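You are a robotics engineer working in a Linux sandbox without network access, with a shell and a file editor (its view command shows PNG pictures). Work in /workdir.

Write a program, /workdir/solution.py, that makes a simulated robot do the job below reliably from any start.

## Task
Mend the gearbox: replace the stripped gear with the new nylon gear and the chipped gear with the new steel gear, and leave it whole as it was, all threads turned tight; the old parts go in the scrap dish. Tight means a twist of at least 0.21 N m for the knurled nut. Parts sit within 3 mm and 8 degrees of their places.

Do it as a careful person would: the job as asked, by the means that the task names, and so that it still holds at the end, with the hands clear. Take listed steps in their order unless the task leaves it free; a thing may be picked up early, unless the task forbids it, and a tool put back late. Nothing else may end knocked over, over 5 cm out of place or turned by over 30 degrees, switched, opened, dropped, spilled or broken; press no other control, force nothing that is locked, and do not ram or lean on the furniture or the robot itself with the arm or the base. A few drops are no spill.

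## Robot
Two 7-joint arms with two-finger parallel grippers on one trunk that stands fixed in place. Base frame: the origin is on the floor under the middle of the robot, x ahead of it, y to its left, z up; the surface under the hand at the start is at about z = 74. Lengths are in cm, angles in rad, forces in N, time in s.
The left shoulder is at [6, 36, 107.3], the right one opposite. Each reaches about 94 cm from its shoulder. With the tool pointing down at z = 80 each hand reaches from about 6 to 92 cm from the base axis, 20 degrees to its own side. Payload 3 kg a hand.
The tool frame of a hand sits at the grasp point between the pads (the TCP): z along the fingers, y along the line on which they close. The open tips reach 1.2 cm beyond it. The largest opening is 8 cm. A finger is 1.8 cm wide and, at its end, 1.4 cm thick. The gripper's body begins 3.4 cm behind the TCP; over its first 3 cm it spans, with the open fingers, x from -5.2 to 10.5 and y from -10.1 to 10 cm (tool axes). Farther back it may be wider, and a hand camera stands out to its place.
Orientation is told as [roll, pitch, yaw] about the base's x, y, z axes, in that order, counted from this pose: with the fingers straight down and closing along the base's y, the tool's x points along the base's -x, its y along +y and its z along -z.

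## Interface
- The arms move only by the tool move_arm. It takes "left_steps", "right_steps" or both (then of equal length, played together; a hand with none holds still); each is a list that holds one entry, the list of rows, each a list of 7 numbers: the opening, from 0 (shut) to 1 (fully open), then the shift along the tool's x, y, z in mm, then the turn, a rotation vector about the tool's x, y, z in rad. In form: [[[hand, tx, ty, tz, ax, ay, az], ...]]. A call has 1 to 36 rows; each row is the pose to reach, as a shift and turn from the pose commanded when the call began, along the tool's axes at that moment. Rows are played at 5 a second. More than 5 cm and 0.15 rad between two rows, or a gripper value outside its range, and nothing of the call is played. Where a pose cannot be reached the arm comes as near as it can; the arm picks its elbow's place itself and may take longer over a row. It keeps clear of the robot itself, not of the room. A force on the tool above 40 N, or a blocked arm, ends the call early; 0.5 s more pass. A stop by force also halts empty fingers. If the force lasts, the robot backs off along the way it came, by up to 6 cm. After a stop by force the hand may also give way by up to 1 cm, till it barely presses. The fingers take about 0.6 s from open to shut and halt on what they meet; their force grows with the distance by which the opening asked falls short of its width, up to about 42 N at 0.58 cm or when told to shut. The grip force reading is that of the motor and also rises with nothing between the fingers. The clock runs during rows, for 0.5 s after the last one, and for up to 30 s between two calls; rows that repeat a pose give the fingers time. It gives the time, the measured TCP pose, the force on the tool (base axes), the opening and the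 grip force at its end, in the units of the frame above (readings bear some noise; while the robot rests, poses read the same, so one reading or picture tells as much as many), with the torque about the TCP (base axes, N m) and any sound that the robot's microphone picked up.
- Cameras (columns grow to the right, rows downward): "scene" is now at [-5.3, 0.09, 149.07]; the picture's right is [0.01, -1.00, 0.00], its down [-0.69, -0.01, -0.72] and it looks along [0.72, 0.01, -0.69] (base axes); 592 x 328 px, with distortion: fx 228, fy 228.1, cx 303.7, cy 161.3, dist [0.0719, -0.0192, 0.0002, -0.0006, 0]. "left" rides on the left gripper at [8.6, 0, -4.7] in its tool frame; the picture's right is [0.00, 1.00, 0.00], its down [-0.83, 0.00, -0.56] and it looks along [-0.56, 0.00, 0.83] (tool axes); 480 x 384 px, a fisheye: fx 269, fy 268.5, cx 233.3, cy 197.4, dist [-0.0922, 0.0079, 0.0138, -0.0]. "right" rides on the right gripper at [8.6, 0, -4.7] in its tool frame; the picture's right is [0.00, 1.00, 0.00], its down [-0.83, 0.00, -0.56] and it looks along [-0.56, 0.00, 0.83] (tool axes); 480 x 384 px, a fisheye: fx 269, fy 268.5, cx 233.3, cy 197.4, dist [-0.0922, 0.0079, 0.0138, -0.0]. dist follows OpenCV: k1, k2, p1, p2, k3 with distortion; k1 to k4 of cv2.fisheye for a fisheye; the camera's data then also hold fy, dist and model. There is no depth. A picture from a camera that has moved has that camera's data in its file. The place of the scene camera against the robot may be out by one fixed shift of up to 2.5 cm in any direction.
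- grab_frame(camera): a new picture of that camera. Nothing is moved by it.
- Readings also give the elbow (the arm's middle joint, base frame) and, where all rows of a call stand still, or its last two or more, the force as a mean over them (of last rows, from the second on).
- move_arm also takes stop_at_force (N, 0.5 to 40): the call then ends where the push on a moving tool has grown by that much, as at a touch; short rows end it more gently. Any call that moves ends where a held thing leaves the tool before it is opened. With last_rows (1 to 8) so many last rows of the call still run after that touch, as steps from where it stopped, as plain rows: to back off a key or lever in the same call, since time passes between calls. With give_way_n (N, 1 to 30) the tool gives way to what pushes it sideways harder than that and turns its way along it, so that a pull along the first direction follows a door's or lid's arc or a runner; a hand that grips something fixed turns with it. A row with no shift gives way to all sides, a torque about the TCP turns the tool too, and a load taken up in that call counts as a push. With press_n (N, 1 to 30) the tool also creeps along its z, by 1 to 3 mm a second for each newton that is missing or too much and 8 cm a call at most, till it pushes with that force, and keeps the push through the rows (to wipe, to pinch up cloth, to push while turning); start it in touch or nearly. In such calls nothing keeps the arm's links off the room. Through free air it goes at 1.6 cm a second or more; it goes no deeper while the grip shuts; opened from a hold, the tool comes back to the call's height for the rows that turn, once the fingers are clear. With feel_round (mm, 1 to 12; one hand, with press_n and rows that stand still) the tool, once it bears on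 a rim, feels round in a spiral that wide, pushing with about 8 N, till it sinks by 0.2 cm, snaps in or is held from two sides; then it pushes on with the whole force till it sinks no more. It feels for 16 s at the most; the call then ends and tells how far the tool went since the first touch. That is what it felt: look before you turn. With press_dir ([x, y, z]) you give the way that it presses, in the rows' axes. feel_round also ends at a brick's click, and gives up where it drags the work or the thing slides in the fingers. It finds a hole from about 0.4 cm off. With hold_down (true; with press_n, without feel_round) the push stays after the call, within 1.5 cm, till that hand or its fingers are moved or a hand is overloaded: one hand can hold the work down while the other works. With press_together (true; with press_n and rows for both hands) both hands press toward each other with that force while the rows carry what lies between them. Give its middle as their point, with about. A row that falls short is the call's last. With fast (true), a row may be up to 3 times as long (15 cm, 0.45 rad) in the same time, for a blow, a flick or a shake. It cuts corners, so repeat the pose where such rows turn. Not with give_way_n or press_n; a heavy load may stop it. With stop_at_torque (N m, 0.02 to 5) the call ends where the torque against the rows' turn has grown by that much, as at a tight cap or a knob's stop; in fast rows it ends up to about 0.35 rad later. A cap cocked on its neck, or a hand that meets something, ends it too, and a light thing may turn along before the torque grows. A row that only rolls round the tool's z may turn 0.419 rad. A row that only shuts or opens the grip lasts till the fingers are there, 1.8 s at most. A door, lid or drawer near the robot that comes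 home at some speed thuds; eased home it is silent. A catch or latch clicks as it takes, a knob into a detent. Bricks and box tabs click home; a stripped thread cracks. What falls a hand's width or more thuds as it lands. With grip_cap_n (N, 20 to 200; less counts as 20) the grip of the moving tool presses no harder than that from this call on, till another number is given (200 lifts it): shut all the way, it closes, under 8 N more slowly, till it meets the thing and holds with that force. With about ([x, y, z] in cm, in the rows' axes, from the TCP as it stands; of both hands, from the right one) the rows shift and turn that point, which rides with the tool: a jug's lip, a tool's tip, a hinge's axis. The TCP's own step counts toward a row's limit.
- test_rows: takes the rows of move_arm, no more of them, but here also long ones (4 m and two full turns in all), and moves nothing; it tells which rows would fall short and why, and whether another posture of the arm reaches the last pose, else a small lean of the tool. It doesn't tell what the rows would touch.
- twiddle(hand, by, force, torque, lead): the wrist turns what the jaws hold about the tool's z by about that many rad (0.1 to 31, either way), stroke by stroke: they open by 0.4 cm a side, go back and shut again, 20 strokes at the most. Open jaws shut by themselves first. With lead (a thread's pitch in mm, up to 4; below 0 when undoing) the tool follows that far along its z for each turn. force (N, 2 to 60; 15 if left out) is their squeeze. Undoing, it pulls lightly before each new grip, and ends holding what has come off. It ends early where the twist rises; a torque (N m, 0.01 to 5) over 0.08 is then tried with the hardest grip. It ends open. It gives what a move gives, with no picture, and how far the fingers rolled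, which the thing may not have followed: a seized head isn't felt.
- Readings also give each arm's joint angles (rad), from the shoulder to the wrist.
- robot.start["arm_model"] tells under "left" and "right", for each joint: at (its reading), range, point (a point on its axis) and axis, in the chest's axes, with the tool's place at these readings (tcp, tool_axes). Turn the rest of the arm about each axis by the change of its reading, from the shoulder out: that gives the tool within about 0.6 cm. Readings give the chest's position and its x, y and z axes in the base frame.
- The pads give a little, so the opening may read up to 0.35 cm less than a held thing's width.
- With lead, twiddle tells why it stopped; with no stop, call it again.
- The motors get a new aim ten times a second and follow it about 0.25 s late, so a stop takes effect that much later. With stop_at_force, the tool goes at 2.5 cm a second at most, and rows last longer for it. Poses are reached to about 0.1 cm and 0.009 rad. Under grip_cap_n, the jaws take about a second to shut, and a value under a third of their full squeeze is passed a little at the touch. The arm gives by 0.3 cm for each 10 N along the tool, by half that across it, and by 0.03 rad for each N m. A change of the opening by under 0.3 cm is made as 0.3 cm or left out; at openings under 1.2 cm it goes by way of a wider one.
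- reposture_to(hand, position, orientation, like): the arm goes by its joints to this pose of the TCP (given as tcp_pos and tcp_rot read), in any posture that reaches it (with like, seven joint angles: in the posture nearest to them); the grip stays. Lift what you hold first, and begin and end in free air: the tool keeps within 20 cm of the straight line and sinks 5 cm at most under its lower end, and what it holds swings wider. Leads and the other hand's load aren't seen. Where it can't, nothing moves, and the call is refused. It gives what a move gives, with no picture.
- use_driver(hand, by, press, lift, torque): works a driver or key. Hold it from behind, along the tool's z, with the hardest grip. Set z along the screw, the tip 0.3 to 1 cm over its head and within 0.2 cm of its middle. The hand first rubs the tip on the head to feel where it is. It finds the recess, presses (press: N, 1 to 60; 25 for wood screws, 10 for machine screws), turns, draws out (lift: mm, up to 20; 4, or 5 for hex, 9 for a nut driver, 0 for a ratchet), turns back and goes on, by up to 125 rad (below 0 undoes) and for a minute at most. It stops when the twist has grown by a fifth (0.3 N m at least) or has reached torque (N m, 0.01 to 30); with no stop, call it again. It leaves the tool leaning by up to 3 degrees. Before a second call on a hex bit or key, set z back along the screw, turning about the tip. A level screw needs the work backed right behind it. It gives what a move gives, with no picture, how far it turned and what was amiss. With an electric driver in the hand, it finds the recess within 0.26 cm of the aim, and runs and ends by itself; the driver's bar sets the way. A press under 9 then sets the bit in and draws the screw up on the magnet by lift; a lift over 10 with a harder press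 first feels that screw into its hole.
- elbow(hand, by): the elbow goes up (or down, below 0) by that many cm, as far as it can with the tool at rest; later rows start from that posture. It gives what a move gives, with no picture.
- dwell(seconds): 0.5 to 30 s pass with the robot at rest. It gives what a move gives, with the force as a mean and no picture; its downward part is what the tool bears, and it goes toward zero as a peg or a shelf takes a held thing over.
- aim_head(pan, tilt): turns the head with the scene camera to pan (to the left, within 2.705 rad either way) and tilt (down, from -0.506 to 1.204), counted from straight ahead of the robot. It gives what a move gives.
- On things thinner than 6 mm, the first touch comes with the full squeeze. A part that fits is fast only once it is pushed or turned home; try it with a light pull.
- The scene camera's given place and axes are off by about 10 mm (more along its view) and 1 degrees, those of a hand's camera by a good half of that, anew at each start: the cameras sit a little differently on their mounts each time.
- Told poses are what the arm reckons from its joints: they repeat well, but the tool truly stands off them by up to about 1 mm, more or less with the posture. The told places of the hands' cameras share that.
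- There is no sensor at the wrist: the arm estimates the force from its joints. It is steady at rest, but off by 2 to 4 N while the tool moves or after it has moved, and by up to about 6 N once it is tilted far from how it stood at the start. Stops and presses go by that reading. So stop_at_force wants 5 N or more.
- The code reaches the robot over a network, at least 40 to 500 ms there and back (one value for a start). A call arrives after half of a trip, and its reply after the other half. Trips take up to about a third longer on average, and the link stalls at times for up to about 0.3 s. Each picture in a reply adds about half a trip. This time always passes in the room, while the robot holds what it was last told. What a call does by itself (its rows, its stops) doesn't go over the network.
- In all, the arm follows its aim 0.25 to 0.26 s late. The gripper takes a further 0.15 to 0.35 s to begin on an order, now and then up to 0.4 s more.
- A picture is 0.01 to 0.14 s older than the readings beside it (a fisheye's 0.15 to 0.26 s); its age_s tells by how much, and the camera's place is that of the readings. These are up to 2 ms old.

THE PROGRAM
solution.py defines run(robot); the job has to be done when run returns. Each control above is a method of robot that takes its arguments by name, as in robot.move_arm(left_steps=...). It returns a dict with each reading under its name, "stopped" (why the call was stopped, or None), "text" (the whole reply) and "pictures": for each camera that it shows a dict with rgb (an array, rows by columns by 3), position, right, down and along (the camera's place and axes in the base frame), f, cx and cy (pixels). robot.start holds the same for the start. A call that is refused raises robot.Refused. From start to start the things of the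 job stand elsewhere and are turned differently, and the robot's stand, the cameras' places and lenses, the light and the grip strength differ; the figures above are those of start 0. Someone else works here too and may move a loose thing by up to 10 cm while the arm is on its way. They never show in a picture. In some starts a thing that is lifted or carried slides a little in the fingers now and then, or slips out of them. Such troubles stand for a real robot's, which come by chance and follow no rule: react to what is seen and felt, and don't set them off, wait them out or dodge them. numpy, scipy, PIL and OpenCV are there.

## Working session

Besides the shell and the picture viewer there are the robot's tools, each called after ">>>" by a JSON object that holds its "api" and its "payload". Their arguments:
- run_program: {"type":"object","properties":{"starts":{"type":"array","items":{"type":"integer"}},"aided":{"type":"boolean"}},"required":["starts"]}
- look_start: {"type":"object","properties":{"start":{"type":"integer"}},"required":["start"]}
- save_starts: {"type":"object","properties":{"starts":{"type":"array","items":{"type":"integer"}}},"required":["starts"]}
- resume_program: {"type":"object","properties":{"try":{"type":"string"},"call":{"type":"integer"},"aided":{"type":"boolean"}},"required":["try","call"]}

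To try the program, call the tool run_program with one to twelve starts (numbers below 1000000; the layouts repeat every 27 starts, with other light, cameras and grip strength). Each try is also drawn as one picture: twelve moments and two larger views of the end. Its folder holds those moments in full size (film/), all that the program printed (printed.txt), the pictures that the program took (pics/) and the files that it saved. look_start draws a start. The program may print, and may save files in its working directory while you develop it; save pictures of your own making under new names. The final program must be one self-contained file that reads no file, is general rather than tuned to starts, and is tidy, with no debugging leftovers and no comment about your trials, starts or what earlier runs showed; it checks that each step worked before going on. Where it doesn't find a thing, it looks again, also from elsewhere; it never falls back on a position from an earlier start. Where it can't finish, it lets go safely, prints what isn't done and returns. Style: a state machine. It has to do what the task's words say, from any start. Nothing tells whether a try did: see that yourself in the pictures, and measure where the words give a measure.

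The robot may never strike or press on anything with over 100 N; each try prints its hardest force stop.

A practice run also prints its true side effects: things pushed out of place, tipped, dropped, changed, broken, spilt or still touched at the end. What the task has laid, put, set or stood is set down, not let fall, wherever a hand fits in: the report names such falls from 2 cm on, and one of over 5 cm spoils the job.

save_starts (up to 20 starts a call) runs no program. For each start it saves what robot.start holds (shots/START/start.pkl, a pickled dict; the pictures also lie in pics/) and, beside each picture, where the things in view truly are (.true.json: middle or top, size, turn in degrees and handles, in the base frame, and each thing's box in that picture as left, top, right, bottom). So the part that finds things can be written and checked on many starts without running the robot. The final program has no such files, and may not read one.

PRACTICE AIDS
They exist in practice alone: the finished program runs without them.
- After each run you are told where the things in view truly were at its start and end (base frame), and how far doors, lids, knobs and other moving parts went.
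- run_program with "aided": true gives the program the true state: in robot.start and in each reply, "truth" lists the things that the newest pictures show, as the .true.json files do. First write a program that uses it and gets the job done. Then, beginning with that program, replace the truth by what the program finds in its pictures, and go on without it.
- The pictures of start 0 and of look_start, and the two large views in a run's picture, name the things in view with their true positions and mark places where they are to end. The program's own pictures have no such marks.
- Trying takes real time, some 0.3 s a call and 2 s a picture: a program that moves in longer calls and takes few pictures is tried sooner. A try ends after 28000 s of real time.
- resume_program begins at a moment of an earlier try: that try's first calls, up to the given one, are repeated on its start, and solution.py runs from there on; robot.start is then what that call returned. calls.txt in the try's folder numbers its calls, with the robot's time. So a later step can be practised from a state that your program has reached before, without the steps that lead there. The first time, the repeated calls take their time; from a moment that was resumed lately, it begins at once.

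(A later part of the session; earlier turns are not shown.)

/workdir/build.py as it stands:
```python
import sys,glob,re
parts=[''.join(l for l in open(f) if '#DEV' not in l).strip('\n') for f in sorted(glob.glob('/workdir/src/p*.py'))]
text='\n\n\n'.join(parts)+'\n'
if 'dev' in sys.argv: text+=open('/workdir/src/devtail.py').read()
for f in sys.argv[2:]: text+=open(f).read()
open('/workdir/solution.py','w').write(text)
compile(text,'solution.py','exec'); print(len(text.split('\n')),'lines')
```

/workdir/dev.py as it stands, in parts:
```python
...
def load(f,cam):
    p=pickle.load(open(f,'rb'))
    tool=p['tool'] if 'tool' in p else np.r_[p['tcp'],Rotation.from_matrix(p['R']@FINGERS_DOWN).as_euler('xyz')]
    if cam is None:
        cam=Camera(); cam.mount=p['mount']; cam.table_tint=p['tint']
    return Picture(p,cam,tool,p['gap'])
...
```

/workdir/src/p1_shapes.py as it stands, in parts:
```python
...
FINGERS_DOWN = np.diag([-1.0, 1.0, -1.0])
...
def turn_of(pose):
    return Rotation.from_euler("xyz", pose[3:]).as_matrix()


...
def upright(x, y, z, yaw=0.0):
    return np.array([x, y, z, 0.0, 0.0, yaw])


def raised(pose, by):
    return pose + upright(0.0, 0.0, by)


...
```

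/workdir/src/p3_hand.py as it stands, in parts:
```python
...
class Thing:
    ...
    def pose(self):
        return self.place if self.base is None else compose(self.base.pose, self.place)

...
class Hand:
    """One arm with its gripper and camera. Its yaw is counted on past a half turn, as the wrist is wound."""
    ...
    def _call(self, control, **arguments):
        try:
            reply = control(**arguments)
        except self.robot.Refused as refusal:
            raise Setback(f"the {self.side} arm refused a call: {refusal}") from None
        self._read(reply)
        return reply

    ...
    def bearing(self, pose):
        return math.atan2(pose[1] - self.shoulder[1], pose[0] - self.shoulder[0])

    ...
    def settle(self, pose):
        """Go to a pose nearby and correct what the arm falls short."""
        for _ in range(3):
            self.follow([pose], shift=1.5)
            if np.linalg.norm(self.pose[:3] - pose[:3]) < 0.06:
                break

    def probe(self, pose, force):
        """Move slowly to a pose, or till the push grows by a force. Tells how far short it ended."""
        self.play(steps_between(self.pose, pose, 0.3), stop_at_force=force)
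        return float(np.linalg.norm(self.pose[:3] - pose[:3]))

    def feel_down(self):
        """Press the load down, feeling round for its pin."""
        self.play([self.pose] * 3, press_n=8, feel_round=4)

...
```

```bash
cd /workdir && grep -n "fit_nylon_gear" runs/019_start5/log.txt; awk '/> fit_nylon_gear/{f=1} /> fit_steel_gear/{f=0} f' runs/019_start5/log.txt | cut -c1-330; grep -n "stops so far" runs/019_start5/log.txt | head -2 | cut -c1-500
```

```text
183: > fit_nylon_gear
247: > fit_nylon_gear
289: = fit_nylon_gear State.FIT_STEEL_GEAR
 > fit_nylon_gear
   #105 664.4 move {'right_steps': 24} [34.96, -30.8, 103.82] [0.0, -0.007, 0.002] F [-0.8, -2.6, -2.5] Tz -0.09 g 3.43 0.0 E [-11, -38, 135] 
   #106 665.5 move {'right_steps': 1} [34.92, -30.99, 104.07] [-0.007, 0.005, -0.007] F [-1.1, -2.1, -1.1] Tz 0.03 g 3.43 0.0 E [-11, -38, 135] 
   > pick left nylon gear
     > reach_for left nylon gear
       = choose_yaw -1.456561324883301
       > look_at left nylon gear -1.456561324883301
         #107 670.9 move {'left_steps': 21} [74.17, 13.27, 87.1] [0.004, 0.001, -1.457] F [3.1, -0.3, 0.6] Tz -0.07 g 8.01 0.1 E [33, 29, 125] 
         #108 picture v023 left
         = spot True nylon gear on None [75.16 13.19 74.    0.    0.    0.  ] ERR [ 0.46 -0.01  0.  ] tilt 0.00 sup [0.32] 
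         = track True nylon gear on None [75.16 13.19 74.    0.    0.    0.  ] ERR [ 0.46 -0.01  0.  ] tilt 0.00 sup [0.32] 
         > calibrate_on left nylon gear
           #109 675.0 move {'left_steps': 12} [75.15, 13.18, 90.04] [0.002, 0.003, -0.316] F [2.2, 1.2, 0.0] Tz -0.07 g 8.01 0.1 E [32, 26, 125] 
           #110 picture v024 left
           #111 678.6 move {'left_steps': 10} [75.18, 13.21, 86.16] [-0.004, 0.004, 0.583] F [1.3, -0.8, 0.0] Tz -0.12 g 8.01 0.0 E [32, 24, 123] 
           #112 picture v025 left
           #113 683.8 move {'left_steps': 18} [75.18, 13.18, 86.1] [0.004, 0.003, -1.225] F [2.0, 0.5, 0.9] Tz -0.11 g 8.01 0.0 E [33, 28, 123] 
           #114 picture v026 left
           #115 688.1 move {'left_steps': 13} [75.09, 13.22, 81.57] [-0.007, 0.004, -0.319] F [1.0, -0.1, 0.5] Tz -0.12 g 8.01 0.1 E [34, 26, 121] 
           #116 picture v027 left
         = calibrate_on None nylon gear on None [74.8  13.15 74.    0.    0.    0.  ] ERR [ 0.1  -0.05  0.  ] tilt 0.00 sup [] [-0.4   0.12 -0.23 -0.43  0.17  0.31]
         #117 693.0 move {'left_steps': 15} [74.84, 13.06, 87.12] [0.002, 0.002, -1.456] F [1.8, 0.3, -0.4] Tz -0.12 g 8.01 0.0 E [33, 29, 124] 
         #118 picture v028 left
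         = spot True nylon gear on None [74.78 13.16 74.    0.    0.    0.  ] ERR [ 0.08 -0.04  0.  ] tilt 0.00 sup [0.64] 
         = track True nylon gear on None [74.78 13.16 74.    0.    0.    0.  ] ERR [ 0.08 -0.04  0.  ] tilt 0.00 sup [0.64] 
       = choose_yaw -1.4551240047089118
       #119 696.6 move {'left_steps': 8} [74.72, 13.18, 81.12] [0.0, 0.002, -1.456] F [1.3, 0.0, 1.3] Tz 0.02 g 3.46 0.0 E [34, 28, 121] 
       #120 697.9 move {'left_steps': 2} [74.8, 13.16, 79.75] [0.0, 0.002, -1.456] F [2.6, 0.5, 1.4] Tz -0.14 g 3.46 0.0 E [35, 28, 120] 
       #121 700.7 move {'left_steps': 9, 'stop_at_force': 8} [74.86, 13.17, 77.18] [0.0, 0.002, -1.456] F [1.4, 1.0, 1.4] Tz -0.14 g 3.46 0.0 E [35, 28, 119] 
     #122 702.8 move {'left_steps': 4} [74.85, 13.17, 77.17] [0.0, 0.002, -1.456] F [1.5, 0.9, 1.4] Tz -0.12 g 2.13 36.9 E [35, 28, 119] 
     > lift left nylon gear [74.78 13.16 74.    0.    0.    0.  ]
       #123 picture v029 left
       = measure_grip None nylon gear on left [74.85 13.16 74.    0.    0.   -0.  ] ERR [ 0.05 -0.04  0.  ] tilt 0.00 sup [0.37] [ 0.01  0.   -3.17 -0.   -0.    1.46]
       #124 705.5 move {'left_steps': 5, 'stop_at_force': 25} [74.83, 13.16, 78.62] [0.0, 0.002, -1.456] F [2.3, -1.0, -2.1] Tz -0.14 g 2.13 36.9 E [35, 28, 120] 
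   = free_spot [57. 10. 74.  0.  0.  0.]
   > set_down left [57. 10. 74.  0.  0.  0.] None
     = choose_yaw -0.47145995006090724
     #125 708.7 move {'left_steps': 10} [56.99, 9.94, 80.21] [-0.004, -0.002, -0.468] F [1.5, -0.2, 0.8] Tz -0.11 g 2.13 37.1 E [26, 25, 131] 
     #126 picture v030 left
     = measure_grip None nylon gear on left [57.    9.92 77.04 -0.    0.    0.99] ERR [ 0.   -0.08  0.04] tilt 0.00 sup [0.37] [ 0.01  0.   -3.17 -0.   -0.    1.46]
     #127 710.9 move {'left_steps': 3} [56.95, 9.96, 77.93] [-0.004, -0.002, -0.47] F [3.3, -0.1, 0.4] Tz -0.06 g 2.13 37.5 E [27, 24, 129] 
     #128 712.3 move {'left_steps': 2} [57.07, 10.04, 77.94] [0.005, 0.002, -0.469] F [2.4, -0.4, 0.2] Tz -0.19 g 2.13 37.3 E [27, 24, 129] 
     #129 713.6 move {'left_steps': 2} [56.96, 9.94, 78.02] [0.002, 0.011, -0.47] F [2.9, -0.2, -0.4] Tz -0.11 g 2.13 36.5 E [27, 24, 129] 
     #130 715.6 move {'left_steps': 5, 'stop_at_force': 6} [57.03, 10.05, 77.14] [-0.004, -0.002, -0.469] F [1.4, 1.3, 1.5] Tz -0.16 g 2.13 36.5 E [27, 24, 129] stopped in row 5 (left hand): the force on the tool changed by as much as was asked; the commanded pose now lies on the row's line, as far along as the tool got
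     #131 717.7 move {'left_steps': 4} [57.03, 10.03, 77.14] [-0.003, 0.0, -0.476] F [1.2, 0.8, 0.7] Tz -0.14 g 3.43 0.1 E [27, 24, 129] 
   #132 723.1 move {'left_steps': 22} [34.86, 30.91, 103.99] [-0.002, -0.005, -0.002] F [1.5, -0.7, -0.6] Tz -0.1 g 3.43 0.1 E [-10, 43, 135] 
   > look_at right gear case
     #133 728.3 move {'right_steps': 21} [79.77, -13.52, 95.07] [-0.002, 0.003, 0.297] F [-1.4, -2.4, -2.1] Tz -0.1 g 3.43 0.1 E [34, -28, 121] 
     #134 picture v031 right
     = track True gear case on None [ 79.79 -13.53  74.     0.     0.    -0.83] ERR [-0.05  0.01  0.  ] tilt 0.00 yaw -0.007 sup [0.92] 
   > pick right nylon gear
     > reach_for right nylon gear
       = choose_yaw 0.7338186822291008
       > look_at right nylon gear 0.7338186822291008
         #135 733.5 move {'right_steps': 16} [57.08, 10.08, 87.17] [-0.002, -0.002, 0.731] F [-0.3, -3.8, -2.2] Tz -0.03 g 7.94 0.1 E [27, -21, 127] 
         #136 picture v032 right
         = track True nylon gear on None [56.99 10.15 74.    0.    0.    0.99] ERR [-0.01  0.05  0.  ] tilt 0.00 sup [0.73] 
       = choose_yaw 0.7356237923328959
       #137 736.9 move {'right_steps': 8} [56.96, 10.13, 81.08] [-0.002, -0.002, 0.74] F [-0.1, -2.3, -1.8] Tz 0.02 g 3.43 0.1 E [29, -20, 124] 
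       #138 738.3 move {'right_steps': 2} [57.01, 10.15, 79.82] [0.005, 0.003, 0.731] F [-0.6, -1.8, -1.6] Tz 0.0 g 3.43 0.1 E [29, -20, 123] 
       #139 741.2 move {'right_steps': 10, 'stop_at_force': 8} [57.02, 10.16, 77.06] [0.002, 0.0, 0.736] F [-0.2, -0.1, -2.2] Tz -0.04 g 3.43 0.1 E [30, -19, 122] 
     #140 743.5 move {'right_steps': 4} [57.03, 10.17, 77.07] [0.002, 0.0, 0.736] F [-0.2, -0.4, -2.2] Tz -0.04 g 0.0 27.7 E [30, -19, 122] 
     #141 745.7 move {'right_steps': 4} [57.03, 10.17, 77.07] [0.002, 0.0, 0.736] F [-0.5, -0.4, -2.3] Tz -0.04 g 3.39 0.1 E [30, -19, 122] 
     SETBACK the fingers missed the nylon gear
 > fit_nylon_gear
   > look_at right gear case
     #142 750.7 move {'right_steps': 20} [79.72, -13.5, 95.17] [-0.003, 0.0, 0.297] F [-0.9, -3.0, 0.5] Tz -0.06 g 3.39 0.0 E [34, -28, 121] 
     #143 picture v033 right
     = track True gear case on None [ 79.77 -13.54  74.     0.     0.    -0.83] ERR [-0.07 -0.    0.  ] tilt 0.00 yaw -0.007 sup [0.92] 
   > pick right nylon gear
     > reach_for right nylon gear
       = choose_yaw 0.7356237923328959
       > look_at right nylon gear 0.7356237923328959
         #144 755.9 move {'right_steps': 16} [57.05, 10.24, 87.09] [0.0, 0.0, 0.736] F [1.6, -2.8, -1.4] Tz -0.08 g 8.01 0.2 E [27, -21, 127] 
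         #145 picture v034 right
         = spot True nylon gear on None [64.54 11.6  74.    0.    0.    0.  ] ERR [0.04 0.1  0.  ] tilt 0.00 sup [0.81] 
         = track True nylon gear on None [64.54 11.6  74.    0.    0.    0.  ] ERR [0.04 0.1  0.  ] tilt 0.00 sup [0.81] 
         #146 759.0 move {'right_steps': 7} [64.49, 11.59, 87.17] [0.0, 0.0, 0.736] F [-1.3, -3.8, -1.0] Tz -0.02 g 8.01 0.2 E [31, -19, 121] 
         #147 picture v035 right
         = track True nylon gear on None [64.53 11.64 74.    0.    0.    0.  ] ERR [0.03 0.14 0.  ] tilt 0.00 sup [0.74] 
       = choose_yaw -0.7131304179211084
       #148 764.3 move {'right_steps': 17} [64.55, 11.65, 81.1] [0.005, 0.0, -0.715] F [0.9, -3.2, -2.3] Tz -0.08 g 3.46 0.1 E [30, -16, 118] 
       #149 765.6 move {'right_steps': 2} [64.58, 11.6, 79.75] [-0.002, -0.005, -0.716] F [-0.9, -2.9, 0.1] Tz 0.0 g 3.46 0.0 E [30, -16, 117] 
       #150 767.0 move {'right_steps': 2} [64.5, 11.66, 79.9] [0.001, 0.007, -0.707] F [-1.5, -3.2, -1.5] Tz -0.13 g 3.46 0.1 E [30, -16, 117] 
       #151 768.3 move {'right_steps': 2} [64.61, 11.64, 79.77] [-0.002, -0.005, -0.715] F [-1.1, -1.2, -0.1] Tz -0.07 g 3.46 0.0 E [30, -16, 117] 
       #152 771.0 move {'right_steps': 9, 'stop_at_force': 8} [64.51, 11.67, 77.1] [0.0, 0.003, -0.715] F [0.8, -2.3, -0.8] Tz -0.16 g 3.46 0.0 E [30, -16, 116] 
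     #153 773.2 move {'right_steps': 4} [64.48, 11.69, 77.07] [0.0, 0.003, -0.715] F [-0.8, -2.5, -1.1] Tz -0.09 g 2.13 36.7 E [30, -16, 116] 
     > lift right nylon gear [64.53 11.64 74.    0.    0.    0.  ]
       #154 picture v036 right
       = measure_grip None nylon gear on right [64.54 11.64 74.    0.    0.   -0.  ] ERR [0.04 0.14 0.  ] tilt 0.00 sup [0.42] [ 0.08  0.   -3.07 -0.   -0.    0.72]
       #155 775.9 move {'right_steps': 5, 'stop_at_force': 25} [64.47, 11.63, 78.56] [0.0, 0.003, -0.715] F [0.4, -2.9, -3.3] Tz -0.11 g 2.13 36.8 E [30, -16, 116] 
   > thread_on right
     = choose_yaw 0.08717238820458179
     > look_at right gear case 0.08717238820458179
       #156 780.1 move {'right_steps': 16} [79.77, -13.55, 90.62] [0.001, -0.004, 0.086] F [-0.2, -2.5, -1.9] Tz -0.09 g 2.13 36.2 E [35, -28, 120] 
       #157 picture v037 right
       = measure_grip None nylon gear on right [ 79.87 -13.54  87.55  -0.    -0.01   0.8 ] ERR [-0.03 -0.04 -0.05] tilt 0.00 sup [0.15] [ 0.08  0.   -3.07 -0.   -0.    0.72]
       = track True gear case on None [ 79.78 -13.55  74.     0.     0.    -0.83] ERR [-0.06 -0.01  0.  ] tilt 0.00 yaw -0.007 sup [0.91] 
     = choose_yaw 0.08696271854128607
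     #158 782.5 move {'right_steps': 3} [76.75, -10.31, 89.74] [-0.004, 0.009, 0.092] F [-0.1, -2.7, -1.2] Tz -0.1 g 2.13 36.9 E [34, -27, 122] 
     #159 784.4 move {'right_steps': 5} [76.67, -10.2, 84.17] [0.002, 0.0, 0.084] F [1.4, -2.0, -2.0] Tz 0.0 g 2.1 36.8 E [35, -26, 120] 
     #160 785.8 move {'right_steps': 2} [76.65, -10.32, 84.17] [0.002, 0.0, 0.084] F [1.2, -2.4, -2.4] Tz -0.04 g 2.1 37.1 E [35, -26, 120] 
     #161 787.1 move {'right_steps': 2} [76.76, -10.21, 84.13] [0.002, 0.0, 0.093] F [0.5, -2.4, -1.0] Tz -0.13 g 2.1 37.1 E [35, -26, 120] 
     #162 792.2 move {'right_steps': 3, 'press_n': 8, 'feel_round': 4} [76.69, -10.24, 80.07] [0.007, 0.002, 0.094] F [-0.6, -1.2, -2.8] Tz 0.06 g 2.1 37.0 E [35, -26, 118] the right tool went since the first touch: [-0.07, -0.02, -3.21]|stopped in row 3 (right hand): it sank and bears again, or is held from two sides; the comma
   = thread_on 0.00015090316378518764
   #163 794.3 move {'right_steps': 4} [76.69, -10.25, 80.07] [0.007, 0.002, 0.093] F [-0.6, -1.4, -2.9] Tz 0.06 g 3.39 0.0 E [35, -26, 118] 
 = fit_nylon_gear State.FIT_STEEL_GEAR
388:     #216 930.5 move {'right_steps': 3, 'press_n': 8, 'feel_round': 4} [79.4, -13.94, 83.43] [0.0, -0.003, 0.609] F [1.4, -1.2, -4.6] Tz 0.2 g 3.57 37.0 E [36, -28, 118] the right tool went since the first touch: [-0.34, -0.33, -0.14]|stops so far: 1, the hardest at 40 N|stopped in row 3 (right hand): the force on the tool passed its limit at 40 N (the readings are from after the stop); the commanded pose is now the measured one
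390:   #217 932.6 move {'right_steps': 4} [79.39, -13.94, 83.44] [0.0, -0.003, 0.609] F [-0.8, -1.9, -2.8] Tz -0.12 g 4.87 0.0 E [36, -28, 118] stops so far: 1, the hardest at 40 N
```

```bash
cd /workdir && ls runs/019_start0/film; sed -n '1,3p;22,60p' runs/019_start0/calls.txt | cut -c1-220; grep -n "#4[5-7] " runs/019_start0/log.txt | cut -c1-420; python3 - <<'E'
import json
for s in (0,5,13):
    for t in json.load(open(f'/workdir/shots/{s}/pics/000_scene.true.json')) if False else []: pass
import glob
print(glob.glob('/workdir/shots/0/*'),glob.glob('/workdir/shots/0/pics/*'))
E
```

```text
00_0s.png
01_22s.png
02_36s.png
03_117s.png
04_322s.png
05_496s.png
06_567s.png
07_673s.png
08_789s.png
09_931s.png
10_1088s.png
11_1276s.png
1 3.8 s move_arm
2 5.8 s move_arm
3 6.0 s grab_frame
22 46.0 s move_arm
23 47.1 s move_arm
24 49.6 s move_arm
25 117.0 s twiddle
26 118.1 s move_arm
27 182.0 s twiddle
28 183.1 s move_arm
29 246.8 s twiddle
30 247.9 s move_arm
31 322.0 s twiddle
32 323.1 s move_arm
33 395.6 s twiddle
34 396.7 s move_arm
35 467.0 s twiddle
36 468.0 s move_arm
37 469.1 s move_arm
38 470.2 s move_arm
39 474.3 s move_arm
40 474.5 s grab_frame
41 477.3 s move_arm
42 478.6 s move_arm
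43 479.7 s move_arm
44 482.1 s move_arm
45 495.9 s twiddle
46 497.0 s move_arm
47 536.5 s twiddle
48 537.6 s move_arm
49 538.7 s move_arm
50 539.8 s move_arm
51 542.0 s twiddle
52 543.1 s move_arm
53 544.2 s move_arm
54 545.2 s move_arm
55 547.4 s twiddle
56 548.5 s move_arm
57 549.6 s move_arm
58 550.7 s move_arm
59 552.9 s twiddle
60 554.0 s move_arm
69:   #45 495.9 twid {'by': -20, 'force': 30, 'lead': -1.25} [77.51, 12.54, 85.24] [0.0, 0.002, 0.036] F [0.5, -1.1, -0.4] Tz 0.06 g 4.67 0.1 E [34, 27, 120] fingers rolled: -0.367|strokes: 2|stopped: it turns too hard, or the strokes slip, at about 1.02 N m
70:   #46 497.0 move {'left_steps': 2} [77.62, 12.54, 85.24] [0.0, 0.002, 0.036] F [0.7, -1.1, 0.1] Tz 0.06 g 4.67 0.0 E [35, 27, 120] 
71:   #47 536.5 twid {'by': -20, 'force': 30, 'lead': -1.25} [77.36, 12.34, 85.31] [0.003, 0.007, 0.742] F [1.7, 0.4, 0.5] Tz 0.24 g 0.0 30.7 E [34, 25, 120] fingers rolled: -3.84|strokes: 3|stopped: the grip shut on nothing
['/workdir/shots/0/start.pkl', '/workdir/shots/0/pics'] ['/workdir/shots/0/pics/000_scene.png', '/workdir/shots/0/pics/000_left.json', '/workdir/shots/0/pics/000_left.png', '/workdir/shots/0/pics/000_scene.json', '/workdir/shots/0/pics/000_scene.true.json', '/workdir/shots/0/pics/000_right.true.json', '/workdir/shots/0/pics/000_right.png', '/workdir/shots/0/pics/000_left.true.json', '/workdir/shots/0/pics/000_right.json']
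```

```bash
cd /workdir && cat > exp_head.py <<'E'

def rep(tag, r, h):
    s = h.side
    print(tag, 'pos', r[s+'_tcp_pos'], 'rot', r[s+'_tcp_rot'], 'F', r[s+'_ft_force'], 'T', r[s+'_ft_torque'], 'g', r[s+'_finger_gap'], r[s+'_finger_force'], 'j7', r[s+'_joint angles'][6], (r.get('stopped') or '')[:60], *[l for l in r['text'].split('\n') if 'sound' in l.lower() or 'hear' in l.lower()])
def tru(robot, h, names=('knurled nut', 'gear case')):
    r = robot.grab_frame(camera=h.side)
    print('    truth', [(t['name'][:4], t['centre'], t['yaw'], t['tilt']) for t in r['truth'] if t['name'] in names])
def rows(h, poses, openings=None):
    axes = turn_of(h.pose) @ FINGERS_DOWN
    return [[(h.opening if openings is None else openings[i]) / 8, *(10 * (p[:3] - h.pose[:3]) @ axes).tolist(), *Rotation.from_matrix(axes.T @ turn_of(p) @ FINGERS_DOWN).as_rotvec().tolist()] for i, p in enumerate(poses)]
def mv(h, rws, **k):
    return h._call(h.robot.move_arm, **{h.side + '_steps': [rws]}, **k)
E
cat > e1.py <<'E'

def run(robot):
    h = Hand(robot, 'right')
    Z = lambda dz=0, a=0, o=0: [o, 0, 0, -10*dz, 0, 0, -a]
    rep('open', mv(h, [Z(o=4.2/8)]*3), h)
    rep('shut', mv(h, [Z()]*4), h); tru(robot, h)
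    for k in range(6):
        rep(f'up{k}', mv(h, [Z(0.1)]*4), h)
    tru(robot, h)
    rep('down', mv(h, [Z(-0.3)]+[Z(-0.6)]*4), h)
    rep('open', mv(h, [Z(o=4.2/8)]*3), h)
    rep('shut', mv(h, [Z()]*4), h); tru(robot, h)
    for k in range(8):
        rep(f'cw{k}', mv(h, [Z(0, -0.02)]*4), h)
        if k % 2: tru(robot, h)
    rep('open', mv(h, [Z(o=4.2/8)]*3), h)
    rep('shut', mv(h, [Z()]*4), h); tru(robot, h)
    for k in range(12):
        rep(f'ccw{k}', mv(h, [Z(0, 0.02)]*4), h)
        if k % 3 == 2: tru(robot, h)
E
python3 build.py x exp_head.py e1.py; sed -n 20,24p runs/019_start5/calls.txt
```

```text
1240 lines
20 45.0 s move_arm
21 46.4 s move_arm
22 47.7 s move_arm
23 50.5 s move_arm
24 120.0 s twiddle
```

>>> {"api": "resume_program", "payload": {"try": "019_start5", "call": 23, "aided": true}}

```text
start 5: the program ran to its end; ended at 118 s after 45 calls; force stops 0; side effects: gb nut is still touched; picture: runs/020_start5/film.png
truly, at the start (base frame, cm): gear case middle [75.1, -7.2, 79.6], turned -48.0 degrees; nylon gear middle [74.7, 13.2, 75.9], turned -107.0 degrees; steel gear middle [70.1, 26.3, 75.4], turned -79.0 degrees; gearbox cover middle [78.6, -11.8, 81.2], turned -48.0 degrees; knurled nut middle [79.7, -13.4, 84.7], turned -48.0 degrees; scrap top [73.0, -33.0, 74.4], turned -90.0 degrees; scrap dish middle [73.0, -33.0, 75.1], turned -90.0 degrees
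truly, at the end (base frame, cm): gear case middle [75.1, -7.3, 79.6], turned -48.0 degrees; nylon gear middle [74.7, 13.2, 75.9], turned -107.0 degrees; steel gear middle [70.1, 26.3, 75.4], turned -79.0 degrees; gearbox cover middle [78.6, -11.9, 81.2], turned -48.0 degrees; knurled nut middle [79.7, -13.5, 84.7], turned -53.0 degrees; scrap top [73.0, -33.0, 74.4], turned -90.0 degrees; scrap dish middle [73.0, -33.0, 75.1], turned -90.0 degrees; leaflet middle [104.5, -12.3, 87.3], turned -84.0 degrees
5, 84.7], -55.0, 0)]
cw6 pos [79.72, -13.41, 85.29] rot [-0.009, 0.0, 0.16] F [0.7, -3.5, -0.3] T [0.39, -0.12, 0.31] g 2.94 37.1 j7 0.182 
cw7 pos [79.72, -13.41, 85.29] rot [-0.007, 0.0, 0.146] F [-0.7, -6.0, 1.3] T [-0.08, 0.18, 0.13] g 2.94 37.6 j7 0.194 
    truth [('gear', [75.1, -7.3, 79.6], -48.0, 0), ('knur', [79.7, -13.5, 84.7], -57.0, 0)]
open pos [79.73, -13.37, 85.3] rot [-0.007, 0.0, 0.136] F [0.4, -3.1, -0.3] T [0.33, -0.13, -0.1] g 4.23 0.1 j7 0.204 
shut pos [79.74, -13.42, 85.3] rot [-0.005, 0.0, 0.136] F [-2.0, -6.6, -0.3] T [0.43, -0.18, 0.16] g 2.94 36.9 j7 0.202 
    truth [('gear', [75.1, -7.3, 79.6], -48.0, 0), ('knur', [79.7, -13.5, 84.7], -57.0, 0)]
ccw0 pos [79.75, -13.42, 85.3] rot [-0.005, -0.001, 0.154] F [2.7, -3.9, 0.1] T [0.39, -0.11, -0.17] g 2.94 36.8 j7 0.185 
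ccw1 pos [79.74, -13.42, 85.3] rot [-0.003, -0.002, 0.172] F [-1.1, -3.9, -0.4] T [0.2, -0.1, -0.04] g 2.9 36.8 j7 0.168 
ccw2 pos [79.75, -13.42, 85.3] rot [-0.002, -0.002, 0.201] F [-1.0, -2.9, -0.2] T [0.29, -0.17, -0.06] g 2.9 36.2 j7 0.14 
    truth [('gear', [75.1, -7.3, 79.6], -48.0, 0), ('knur', [79.7, -13.5, 84.7], -57.0, 0)]
ccw3 pos [79.75, -13.42, 85.3] rot [-0.002, 0.0, 0.22] F [-1.4, -2.5, -0.9] T [0.07, -0.21, 0.23] g 2.9 36.0 j7 0.12 
ccw4 pos [79.75, -13.42, 85.3] rot [-0.002, 0.0, 0.237] F [-0.3, -3.3, -1.3] T [0.46, -0.04, 0.13] g 2.9 35.9 j7 0.106 
ccw5 pos [79.73, -13.42, 85.3] rot [-0.002, -0.002, 0.258] F [2.4, -2.4, -1.3] T [0.39, -0.13, 0.09] g 2.87 35.5 j7 0.086 
    truth [('gear', [75.1, -7.3, 79.6], -48.0, 0), ('knur', [79.7, -13.5, 84.7], -57.0, 0)]
ccw6 pos [79.74, -13.42, 85.3] rot [-0.002, 0.0, 0.277] F [-2.6, -5.2, 0.0] T [0.09, -0.11, 0.06] g 2.87 35.3 j7 0.068 
ccw7 pos [79.74, -13.42, 85.3] rot [0.0, 0.0, 0.293] F [-1.7, -3.2, 0.3] T [0.24, -0.02, 0.03] g 2.87 34.7 j7 0.052 
ccw8 pos [79.74, -13.42, 85.3] rot [0.0, 0.0, 0.316] F [-0.5, -2.1, -0.5] T [0.28, -0.01, -0.04] g 2.87 34.7 j7 0.031 
    truth [('gear', [75.1, -7.3, 79.6], -48.0, 0), ('knur', [79.7, -13.5, 84.7], -56.0, 0)]
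ccw9 pos [79.74, -13.42, 85.3] rot [0.0, 0.0, 0.333] F [0.7, -1.5, -0.7] T [0.34, -0.06, 0.02] g 2.87 35.1 j7 0.014 
ccw10 pos [79.74, -13.42, 85.3] rot [0.0, 0.0, 0.358] F [-1.0, -2.2, -0.5] T [0.47, -0.14, 0.12] g 2.87 35.1 j7 -0.009 
ccw11 pos [79.74, -13.42, 85.3] rot [-0.002, 0.003, 0.375] F [-1.8, -3.1, -1.1] T [0.64, -0.06, -0.04] g 2.87 34.3 j7 -0.023 
    truth [('gear', [75.1, -7.3, 79.6], -48.0, 0), ('knur', [79.7, -13.5, 84.7], -53.0, 0)]
```

```bash
cd /workdir && cut -c1-200 runs/020_start5/printed.txt | head -30
```

```text
open pos [79.73, -13.36, 85.25] rot [-0.005, 0.0, 0.299] F [2.0, -2.3, -0.2] T [0.29, 0.14, -0.03] g 4.2 0.1 j7 0.052 
shut pos [79.73, -13.4, 85.28] rot [-0.009, 0.0, 0.299] F [3.1, -2.1, -1.7] T [0.02, -0.15, -0.03] g 2.94 37.2 j7 0.052 
    truth [('gear', [75.1, -7.3, 79.6], -48.0, 0), ('knur', [79.7, -13.5, 84.7], -48.0, 0)]
up0 pos [79.73, -13.4, 85.28] rot [-0.01, 0.0, 0.3] F [3.7, -2.1, -4.4] T [0.17, -0.15, -0.06] g 2.94 36.7 j7 0.052 
up1 pos [79.73, -13.4, 85.29] rot [-0.01, 0.002, 0.299] F [3.1, -1.9, -7.1] T [0.33, -0.12, -0.03] g 2.94 37.4 j7 0.054 
up2 pos [79.73, -13.4, 85.29] rot [-0.01, 0.002, 0.3] F [0.9, -2.6, -8.3] T [0.14, -0.19, 0.02] g 2.94 36.1 j7 0.052 
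up3 pos [79.73, -13.4, 85.29] rot [-0.01, 0.002, 0.3] F [0.2, -3.3, -9.8] T [0.23, 0.19, -0.02] g 2.94 37.2 j7 0.054 
up4 pos [79.73, -13.4, 85.29] rot [-0.01, 0.002, 0.299] F [2.7, -1.7, -15.7] T [0.27, -0.01, 0.02] g 2.94 37.2 j7 0.054 
up5 pos [79.72, -13.41, 85.3] rot [-0.012, 0.002, 0.299] F [0.4, -2.1, -17.4] T [0.18, -0.17, 0.04] g 2.94 36.8 j7 0.054 
    truth [('gear', [75.1, -7.3, 79.6], -48.0, 0), ('knur', [79.7, -13.5, 84.7], -48.0, 0)]
down pos [79.72, -13.41, 85.3] rot [-0.012, 0.0, 0.299] F [-5.8, -6.1, -2.5] T [0.33, 0.17, 0.05] g 2.94 36.4 j7 0.056 
open pos [79.73, -13.41, 85.32] rot [-0.014, -0.002, 0.298] F [-1.7, -2.7, -2.0] T [0.15, -0.23, 0.0] g 4.23 0.1 j7 0.056 
shut pos [79.72, -13.42, 85.3] rot [-0.014, -0.002, 0.298] F [-1.6, -2.8, -1.5] T [0.01, -0.11, -0.08] g 2.94 36.3 j7 0.056 
    truth [('gear', [75.1, -7.3, 79.6], -48.0, 0), ('knur', [79.7, -13.5, 84.7], -48.0, 0)]
cw0 pos [79.72, -13.41, 85.3] rot [-0.011, 0.003, 0.283] F [-5.4, -5.5, -0.6] T [0.01, -0.33, 0.13] g 2.94 36.7 j7 0.07 
cw1 pos [79.72, -13.41, 85.29] rot [-0.009, 0.002, 0.262] F [-2.4, -5.1, -1.6] T [0.12, -0.46, 0.18] g 2.94 37.5 j7 0.087 
    truth [('gear', [75.1, -7.3, 79.6], -48.0, 0), ('knur', [79.7, -13.5, 84.7], -51.0, 0)]
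cw2 pos [79.72, -13.41, 85.29] rot [-0.009, 0.002, 0.239] F [-1.0, -3.7, -2.0] T [0.25, 0.07, -0.01] g 2.94 36.5 j7 0.108 
cw3 pos [79.72, -13.41, 85.29] rot [-0.009, 0.0, 0.223] F [-0.6, -5.5, -1.5] T [-0.09, -0.13, 0.16] g 2.94 36.8 j7 0.122 
    truth [('gear', [75.1, -7.3, 79.6], -48.0, 0), ('knur', [79.7, -13.5, 84.7], -53.0, 0)]
cw4 pos [79.72, -13.41, 85.29] rot [-0.009, 0.0, 0.197] F [1.8, -2.1, -0.9] T [0.12, 0.12, 0.28] g 2.94 36.5 j7 0.147 
cw5 pos [79.72, -13.41, 85.29] rot [-0.009, -0.002, 0.183] F [-1.3, -5.8, 0.4] T [0.28, 0.18, 0.06] g 2.94 37.1 j7 0.161 
    truth [('gear', [75.1, -7.3, 79.6], -48.0, 0), ('knur', [79.7, -13.5, 84.7], -55.0, 0)]
cw6 pos [79.72, -13.41, 85.29] rot [-0.009, 0.0, 0.16] F [0.7, -3.5, -0.3] T [0.39, -0.12, 0.31] g 2.94 37.1 j7 0.182 
cw7 pos [79.72, -13.41, 85.29] rot [-0.007, 0.0, 0.146] F [-0.7, -6.0, 1.3] T [-0.08, 0.18, 0.13] g 2.94 37.6 j7 0.194 
    truth [('gear', [75.1, -7.3, 79.6], -48.0, 0), ('knur', [79.7, -13.5, 84.7], -57.0, 0)]
open pos [79.73, -13.37, 85.3] rot [-0.007, 0.0, 0.136] F [0.4, -3.1, -0.3] T [0.33, -0.13, -0.1] g 4.23 0.1 j7 0.204 
shut pos [79.74, -13.42, 85.3] rot [-0.005, 0.0, 0.136] F [-2.0, -6.6, -0.3] T [0.43, -0.18, 0.16] g 2.94 36.9 j7 0.202 
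    truth [('gear', [75.1, -7.3, 79.6], -48.0, 0), ('knur', [79.7, -13.5, 84.7], -57.0, 0)]
ccw0 pos [79.75, -13.42, 85.3] rot [-0.005, -0.001, 0.154] F [2.7, -3.9, 0.1] T [0.39, -0.11, -0.17] g 2.94 36.8 j7 0.185 
```

```bash
cd /workdir && cat > e2.py <<'E'

def run(robot):
    h = Hand(robot, 'right')
    Z = lambda dz=0, a=0, o=0: [o, 0, 0, -10*dz, 0, 0, -a]
    def tz(n=5):
        v = [robot.dwell(seconds=0.5)['right_ft_torque'][2] for _ in range(n)]
        return v
    print('open', tz())
    r = mv(h, [Z()]*4); print(r['text']); print('shut', tz())
    print(robot.dwell(seconds=2)['text'])
    for k in range(14):
        r = mv(h, [Z(0, -0.06)]*3); print('cw', r['right_tcp_rot'][2], r['right_finger_gap'], r['right_ft_torque'][2], tz(3), [l for l in r['text'].split('\n') if not l.startswith(('left', 'right', 'chest', 'head', 'clock'))], end=''); tru(robot, h)
    rep('open', mv(h, [Z(o=4.2/8)]*3), h); print(tz()); tru(robot, h)
E
python3 build.py x exp_head.py e2.py
```

```text
1233 lines
```

>>> {"api": "resume_program", "payload": {"try": "019_start5", "call": 23, "aided": true}}

```text
start 5: the program ran to its end; ended at 171 s after 89 calls; force stops 0; side effects: none; picture: runs/021_start5/film.png
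truly, at the start (base frame, cm): gear case middle [75.1, -7.2, 79.6], turned -48.0 degrees; nylon gear middle [74.7, 13.2, 75.9], turned -107.0 degrees; steel gear middle [70.1, 26.3, 75.4], turned -79.0 degrees; gearbox cover middle [78.6, -11.8, 81.2], turned -48.0 degrees; knurled nut middle [79.7, -13.4, 84.7], turned -48.0 degrees; scrap top [73.0, -33.0, 74.4], turned -90.0 degrees; scrap dish middle [73.0, -33.0, 75.1], turned -90.0 degrees
truly, at the end (base frame, cm): gear case middle [75.2, -7.3, 79.6], turned -48.0 degrees; nylon gear middle [74.7, 13.2, 75.9], turned -107.0 degrees; steel gear middle [70.1, 26.3, 75.4], turned -79.0 degrees; gearbox cover middle [78.7, -11.9, 81.2], turned -48.0 degrees; knurled nut middle [79.7, -13.5, 84.7], turned -72.0 degrees; scrap top [73.0, -33.0, 74.4], turned -90.0 degrees; scrap dish middle [73.0, -33.0, 75.1], turned -90.0 degrees; leaflet middle [104.5, -12.3, 87.3], turned -84.0 degrees

right_ft_force: [0.9, -1.3, -1.5]
right_mean force: [1.6, -1.64, -0.91]
right_ft_torque: [0.09, -0.1, 0.15]
right_finger_gap: 2.94
right_finger_force: 37.4
right_joint angles: [0.227, 0.99, 0.117, 1.101, -0.124, 1.056, 0.054]
right_elbow: [35.91, -28.09, 117.78]
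chest position: [-0.0, 0.03, 107.3]
chest axes: [[1.0, 0.0, 0.0], [0.0, 1.0, 0.0], [0.0, 0.0, 1.0]]
head pan, tilt: [-0.138, 0.761]
cw 0.244 2.94 0.25 [0.21, 0.21, 0.25] []    truth [('gear', [75.1, -7.3, 79.6], -48.0, 0), ('knur', [79.7, -13.5, 84.7], -52.0, 0)]
cw 0.183 2.94 0.09 [0.25, 0.18, 0.16] []    truth [('gear', [75.1, -7.3, 79.6], -48.0, 0), ('knur', [79.7, -13.5, 84.7], -56.0, 0)]
cw 0.122 2.94 0.3 [0.11, -0.09, 0.23] []    truth [('gear', [75.1, -7.3, 79.6], -48.0, 0), ('knur', [79.7, -13.5, 84.7], -59.0, 0)]
cw 0.071 2.94 0.17 [-0.16, 0.28, 0.26] []    truth [('gear', [75.1, -7.3, 79.6], -48.0, 0), ('knur', [79.7, -13.5, 84.7], -62.0, 0)]
cw 0.009 2.97 0.26 [0.28, 0.24, 0.26] []    truth [('gear', [75.1, -7.3, 79.6], -48.0, 0), ('knur', [79.7, -13.5, 84.7], -62.0, 0)]
cw -0.05 2.97 0.47 [0.28, 0.3, 0.29] []    truth [('gear', [75.2, -7.3, 79.6], -48.0, 0), ('knur', [79.7, -13.5, 84.7], -63.0, 0)]
cw -0.115 2.94 0.17 [0.19, 0.06, 0.25] []    truth [('gear', [75.2, -7.3, 79.6], -48.0, 0), ('knur', [79.7, -13.4, 84.7], -63.0, 0)]
cw -0.171 2.94 0.32 [-0.03, 0.24, 0.16] []    truth [('gear', [75.2, -7.3, 79.6], -48.0, 0), ('knur', [79.7, -13.4, 84.7], -64.0, 0)]
cw -0.232 2.9 0.0 [-0.15, -0.19, -0.18] []    truth [('gear', [75.2, -7.3, 79.6], -48.0, 0), ('knur', [79.7, -13.4, 84.7], -64.0, 0)]
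cw -0.299 2.9 -0.12 [-0.21, -0.21, -0.1] []    truth [('gear', [75.2, -7.3, 79.6], -48.0, 0), ('knur', [79.7, -13.4, 84.7], -64.0, 0)]
cw -0.351 2.87 0.18 [0.16, 0.22, -0.03] []    truth [('gear', [75.2, -7.3, 79.6], -48.0, 0), ('knur', [79.7, -13.4, 84.7], -65.0, 0)]
cw -0.407 2.87 0.34 [0.16, 0.12, 0.39] []    truth [('gear', [75.2, -7.3, 79.6], -48.0, 0), ('knur', [79.7, -13.5, 84.7], -68.0, 0)]
cw -0.47 2.87 0.52 [0.22, 0.3, 0.36] []    truth [('gear', [75.2, -7.3, 79.6], -48.0, 0), ('knur', [79.7, -13.5, 84.7], -70.0, 0)]
cw -0.524 2.9 0.4 [0.27, 0.39, 0.1] []    truth [('gear', [75.2, -7.3, 79.6], -48.0, 0), ('knur', [79.7, -13.5, 84.7], -72.0, 0)]
open pos [79.75, -13.35, 85.28] rot [-0.005, 0.0, -0.543] F [-0.4, -1.3, -2.3] T [0.07, -0.13, -0.1] g 4.2 0.1 j7 0.836 
[-0.11, -0.11, -0.11, -0.11, -0.1]
    truth [('gear', [75.2, -7.3, 79.6], -48.0, 0), ('knur', [79.7, -13.5, 84.7], -72.0, 0)]
```

```bash
cd /workdir && cut -c1-220 runs/021_start5/printed.txt | grep -v "^left\|^chest\|^head"
```

```text
open [-0.03, -0.03, -0.03, -0.03, -0.03]
clock: 59.9
right_tcp_pos: [79.74, -13.43, 85.27]
right_tcp_rot: [-0.009, 0.0, 0.298]
right_ft_force: [-0.1, -2.2, -0.5]
right_mean force: [1.52, -2.23, -0.77]
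right_ft_torque: [0.18, 0.3, 0.13]
right_finger_gap: 2.94
right_finger_force: 36.7
right_joint angles: [0.225, 0.99, 0.117, 1.103, -0.122, 1.056, 0.052]
right_elbow: [35.91, -28.09, 117.78]
right joints allow a turn about the tool's z of: [2.269, -3.84]
shut [0.02, 0.1, 0.12, -0.02, 0.0]
clock: 70.0
right_tcp_pos: [79.75, -13.43, 85.27]
right_tcp_rot: [-0.011, 0.0, 0.298]
right_ft_force: [0.9, -1.3, -1.5]
right_mean force: [1.6, -1.64, -0.91]
right_ft_torque: [0.09, -0.1, 0.15]
right_finger_gap: 2.94
right_finger_force: 37.4
right_joint angles: [0.227, 0.99, 0.117, 1.101, -0.124, 1.056, 0.054]
right_elbow: [35.91, -28.09, 117.78]
cw 0.244 2.94 0.25 [0.21, 0.21, 0.25] []    truth [('gear', [75.1, -7.3, 79.6], -48.0, 0), ('knur', [79.7, -13.5, 84.7], -52.0, 0)]
cw 0.183 2.94 0.09 [0.25, 0.18, 0.16] []    truth [('gear', [75.1, -7.3, 79.6], -48.0, 0), ('knur', [79.7, -13.5, 84.7], -56.0, 0)]
cw 0.122 2.94 0.3 [0.11, -0.09, 0.23] []    truth [('gear', [75.1, -7.3, 79.6], -48.0, 0), ('knur', [79.7, -13.5, 84.7], -59.0, 0)]
cw 0.071 2.94 0.17 [-0.16, 0.28, 0.26] []    truth [('gear', [75.1, -7.3, 79.6], -48.0, 0), ('knur', [79.7, -13.5, 84.7], -62.0, 0)]
cw 0.009 2.97 0.26 [0.28, 0.24, 0.26] []    truth [('gear', [75.1, -7.3, 79.6], -48.0, 0), ('knur', [79.7, -13.5, 84.7], -62.0, 0)]
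cw -0.05 2.97 0.47 [0.28, 0.3, 0.29] []    truth [('gear', [75.2, -7.3, 79.6], -48.0, 0), ('knur', [79.7, -13.5, 84.7], -63.0, 0)]
cw -0.115 2.94 0.17 [0.19, 0.06, 0.25] []    truth [('gear', [75.2, -7.3, 79.6], -48.0, 0), ('knur', [79.7, -13.4, 84.7], -63.0, 0)]
cw -0.171 2.94 0.32 [-0.03, 0.24, 0.16] []    truth [('gear', [75.2, -7.3, 79.6], -48.0, 0), ('knur', [79.7, -13.4, 84.7], -64.0, 0)]
cw -0.232 2.9 0.0 [-0.15, -0.19, -0.18] []    truth [('gear', [75.2, -7.3, 79.6], -48.0, 0), ('knur', [79.7, -13.4, 84.7], -64.0, 0)]
cw -0.299 2.9 -0.12 [-0.21, -0.21, -0.1] []    truth [('gear', [75.2, -7.3, 79.6], -48.0, 0), ('knur', [79.7, -13.4, 84.7], -64.0, 0)]
cw -0.351 2.87 0.18 [0.16, 0.22, -0.03] []    truth [('gear', [75.2, -7.3, 79.6], -48.0, 0), ('knur', [79.7, -13.4, 84.7], -65.0, 0)]
cw -0.407 2.87 0.34 [0.16, 0.12, 0.39] []    truth [('gear', [75.2, -7.3, 79.6], -48.0, 0), ('knur', [79.7, -13.5, 84.7], -68.0, 0)]
cw -0.47 2.87 0.52 [0.22, 0.3, 0.36] []    truth [('gear', [75.2, -7.3, 79.6], -48.0, 0), ('knur', [79.7, -13.5, 84.7], -70.0, 0)]
cw -0.524 2.9 0.4 [0.27, 0.39, 0.1] []    truth [('gear', [75.2, -7.3, 79.6], -48.0, 0), ('knur', [79.7, -13.5, 84.7], -72.0, 0)]
open pos [79.75, -13.35, 85.28] rot [-0.005, 0.0, -0.543] F [-0.4, -1.3, -2.3] T [0.07, -0.13, -0.1] g 4.2 0.1 j7 0.836 
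[-0.11, -0.11, -0.11, -0.11, -0.1]
    truth [('gear', [75.2, -7.3, 79.6], -48.0, 0), ('knur', [79.7, -13.5, 84.7], -72.0, 0)]
```

```bash
cd /workdir && cat > e3.py <<'E'

def run(robot):
    side = 'right' if robot.start['right_tcp_pos'][0] > 50 else 'left'
    h = Hand(robot, side); h.opening = 4.2
    c = h.pose.copy(); b = h.bearing(c); c[3:5] = 0
    def roll(a, o):
        n = math.ceil(abs(a) / 0.4)
        return [[o / 8, 0, 0, 0, 0, 0, -a * (k + 1) / n] for k in range(n)] + [[o / 8, 0, 0, 0, 0, 0, -a]]
    def short(tag, r):
        print(tag, r['clock'], r[side+'_tcp_pos'], r[side+'_tcp_rot'], 'F', r[side+'_ft_force'], 'T', r[side+'_ft_torque'][2], 'g', r[side+'_finger_gap'], (r.get('stopped') or '')[:50], [round(x) for x in r[side+'_elbow']])
    def stroke(sign, z, **k):
        h.opening = 4.2
        mv(h, [[4.2/8, 0, 0, 0, 0, 0, 0]] + roll(b - sign * math.pi / 2 - h.pose[5], 4.2))
        h.settle(upright(*c[:2], z, b - sign * math.pi / 2))
        h.opening = 0
        r = mv(h, [[0] * 7] + roll(sign * math.pi, 0), **k); short('stroke', r)
    for k in range(16):
        stroke(1, 85.3 + min(0.7, k * 0.0625)); tru(robot, h)
        if k >= 8:
            z = h.pose[2]
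            s = h.probe(raised(h.pose, 0.9), force=10); print('  pull', round(h.pose[2] - z, 2))
            if s < 0.3: break
    h.probe(raised(h.pose, 1.0), force=10); tru(robot, h)
    h.feel_down(); print('felt', h.pose); tru(robot, h)
    z = h.pose[2]
    for k in range(15):
        stroke(-1, z - min(0.7, k * 0.0625)); tru(robot, h)
E
python3 build.py x exp_head.py e3.py
```

```text
1247 lines
```

>>> {"api": "resume_program", "payload": {"try": "019_start5", "call": 23, "aided": true}}

```text
start 5: the program ran to its end; ended at 327 s after 131 calls; force stops 0; side effects: gb nut is still touched; picture: runs/022_start5/film.png
truly, at the start (base frame, cm): gear case middle [75.1, -7.2, 79.6], turned -48.0 degrees; nylon gear middle [74.7, 13.2, 75.9], turned -107.0 degrees; steel gear middle [70.1, 26.3, 75.4], turned -79.0 degrees; gearbox cover middle [78.6, -11.8, 81.2], turned -48.0 degrees; knurled nut middle [79.7, -13.4, 84.7], turned -48.0 degrees; scrap top [73.0, -33.0, 74.4], turned -90.0 degrees; scrap dish middle [73.0, -33.0, 75.1], turned -90.0 degrees
truly, at the end (base frame, cm): gear case middle [75.1, -7.3, 79.6], turned -49.0 degrees; nylon gear middle [74.7, 13.2, 75.9], turned -107.0 degrees; steel gear middle [70.1, 26.3, 75.4], turned -79.0 degrees; gearbox cover middle [78.6, -11.9, 81.2], turned -49.0 degrees; knurled nut middle [79.6, -13.6, 84.7], turned -74.0 degrees; scrap top [73.0, -33.0, 74.4], turned -90.0 degrees; scrap dish middle [73.0, -33.0, 75.1], turned -90.0 degrees; leaflet middle [104.5, -12.3, 87.3], turned -84.0 degrees
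-25, 118]
    truth [('gear', [75.1, -7.3, 79.6], -48.0, 0), ('knur', [79.7, -13.5, 85.3], 129.0, 0)]
stroke 215.5 [79.74, -13.48, 85.81] [0.0, 0.0, -1.283] F [-2.5, -8.7, -2.5] T 0.01 g 2.9  [35, -25, 118]
    truth [('gear', [75.1, -7.3, 79.6], -48.0, 0), ('knur', [79.7, -13.5, 85.2], -52.0, 0)]
stroke 225.0 [79.73, -13.49, 85.7] [0.004, 0.0, -1.279] F [-2.6, -6.3, -3.3] T -0.06 g 2.94  [35, -25, 118]
    truth [('gear', [75.1, -7.2, 79.6], -48.0, 0), ('knur', [79.7, -13.5, 85.2], 128.0, 0)]
stroke 235.7 [79.75, -13.51, 85.7] [-0.002, -0.002, -1.276] F [2.1, -4.8, -2.9] T 0.01 g 2.87  [35, -25, 118]
    truth [('gear', [75.1, -7.2, 79.6], -48.0, 0), ('knur', [79.7, -13.5, 85.1], -55.0, 0)]
stroke 245.7 [79.75, -13.47, 85.58] [-0.003, -0.004, -1.272] F [-1.4, -3.4, -0.6] T -0.07 g 2.87  [35, -25, 118]
    truth [('gear', [75.1, -7.2, 79.6], -48.0, 0), ('knur', [79.7, -13.5, 85.0], 124.0, 0)]
stroke 255.8 [79.76, -13.53, 85.51] [0.0, 0.0, -1.281] F [0.9, -4.9, -2.2] T -0.06 g 2.9  [35, -25, 118]
    truth [('gear', [75.1, -7.2, 79.6], -48.0, 0), ('knur', [79.7, -13.5, 85.0], -57.0, 0)]
stroke 264.6 [79.74, -13.48, 85.43] [0.009, 0.0, -1.281] F [-6.4, -5.2, -1.7] T 0.03 g 2.9  [35, -25, 118]
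    truth [('gear', [75.2, -7.2, 79.6], -48.0, 0), ('knur', [79.7, -13.5, 84.9], 123.0, 0)]
stroke 275.1 [79.76, -13.54, 85.45] [0.002, -0.003, -1.274] F [-3.1, -6.1, -1.1] T -0.09 g 2.87  [35, -25, 118]
    truth [('gear', [75.1, -7.2, 79.6], -48.0, 0), ('knur', [79.7, -13.5, 84.9], -58.0, 0)]
stroke 284.7 [79.73, -13.51, 85.34] [0.001, 0.0, -1.277] F [0.0, -8.4, -0.7] T -0.09 g 2.87  [35, -25, 118]
    truth [('gear', [75.1, -7.2, 79.6], -48.0, 0), ('knur', [79.7, -13.5, 84.8], 122.0, 0)]
stroke 295.1 [79.75, -13.55, 85.26] [0.0, 0.003, -1.273] F [3.0, -4.6, -0.8] T 0.08 g 2.9  [35, -25, 118]
    truth [('gear', [75.1, -7.3, 79.6], -48.0, 0), ('knur', [79.7, -13.5, 84.7], -58.0, 0)]
stroke 304.6 [79.65, -13.45, 85.3] [0.0, -0.002, -1.271] F [-5.7, -6.9, -2.7] T 0.2 g 2.94  [35, -25, 118]
    truth [('gear', [75.1, -7.3, 79.6], -48.0, 0), ('knur', [79.6, -13.5, 84.7], -71.0, 0)]
stroke 314.1 [79.63, -13.43, 85.34] [0.0, -0.002, -1.272] F [-8.5, -8.5, 0.2] T 0.22 g 2.94  [35, -25, 118]
    truth [('gear', [75.1, -7.3, 79.6], -48.0, 0), ('knur', [79.6, -13.5, 84.7], -73.0, 0)]
stroke 326.3 [79.59, -13.47, 85.33] [0.0, 0.0, -1.267] F [-7.7, -6.2, 0.6] T 0.21 g 2.94  [35, -25, 118]
    truth [('gear', [75.1, -7.3, 79.6], -49.0, 0), ('knur', [79.6, -13.6, 84.7], -74.0, 0)]
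```

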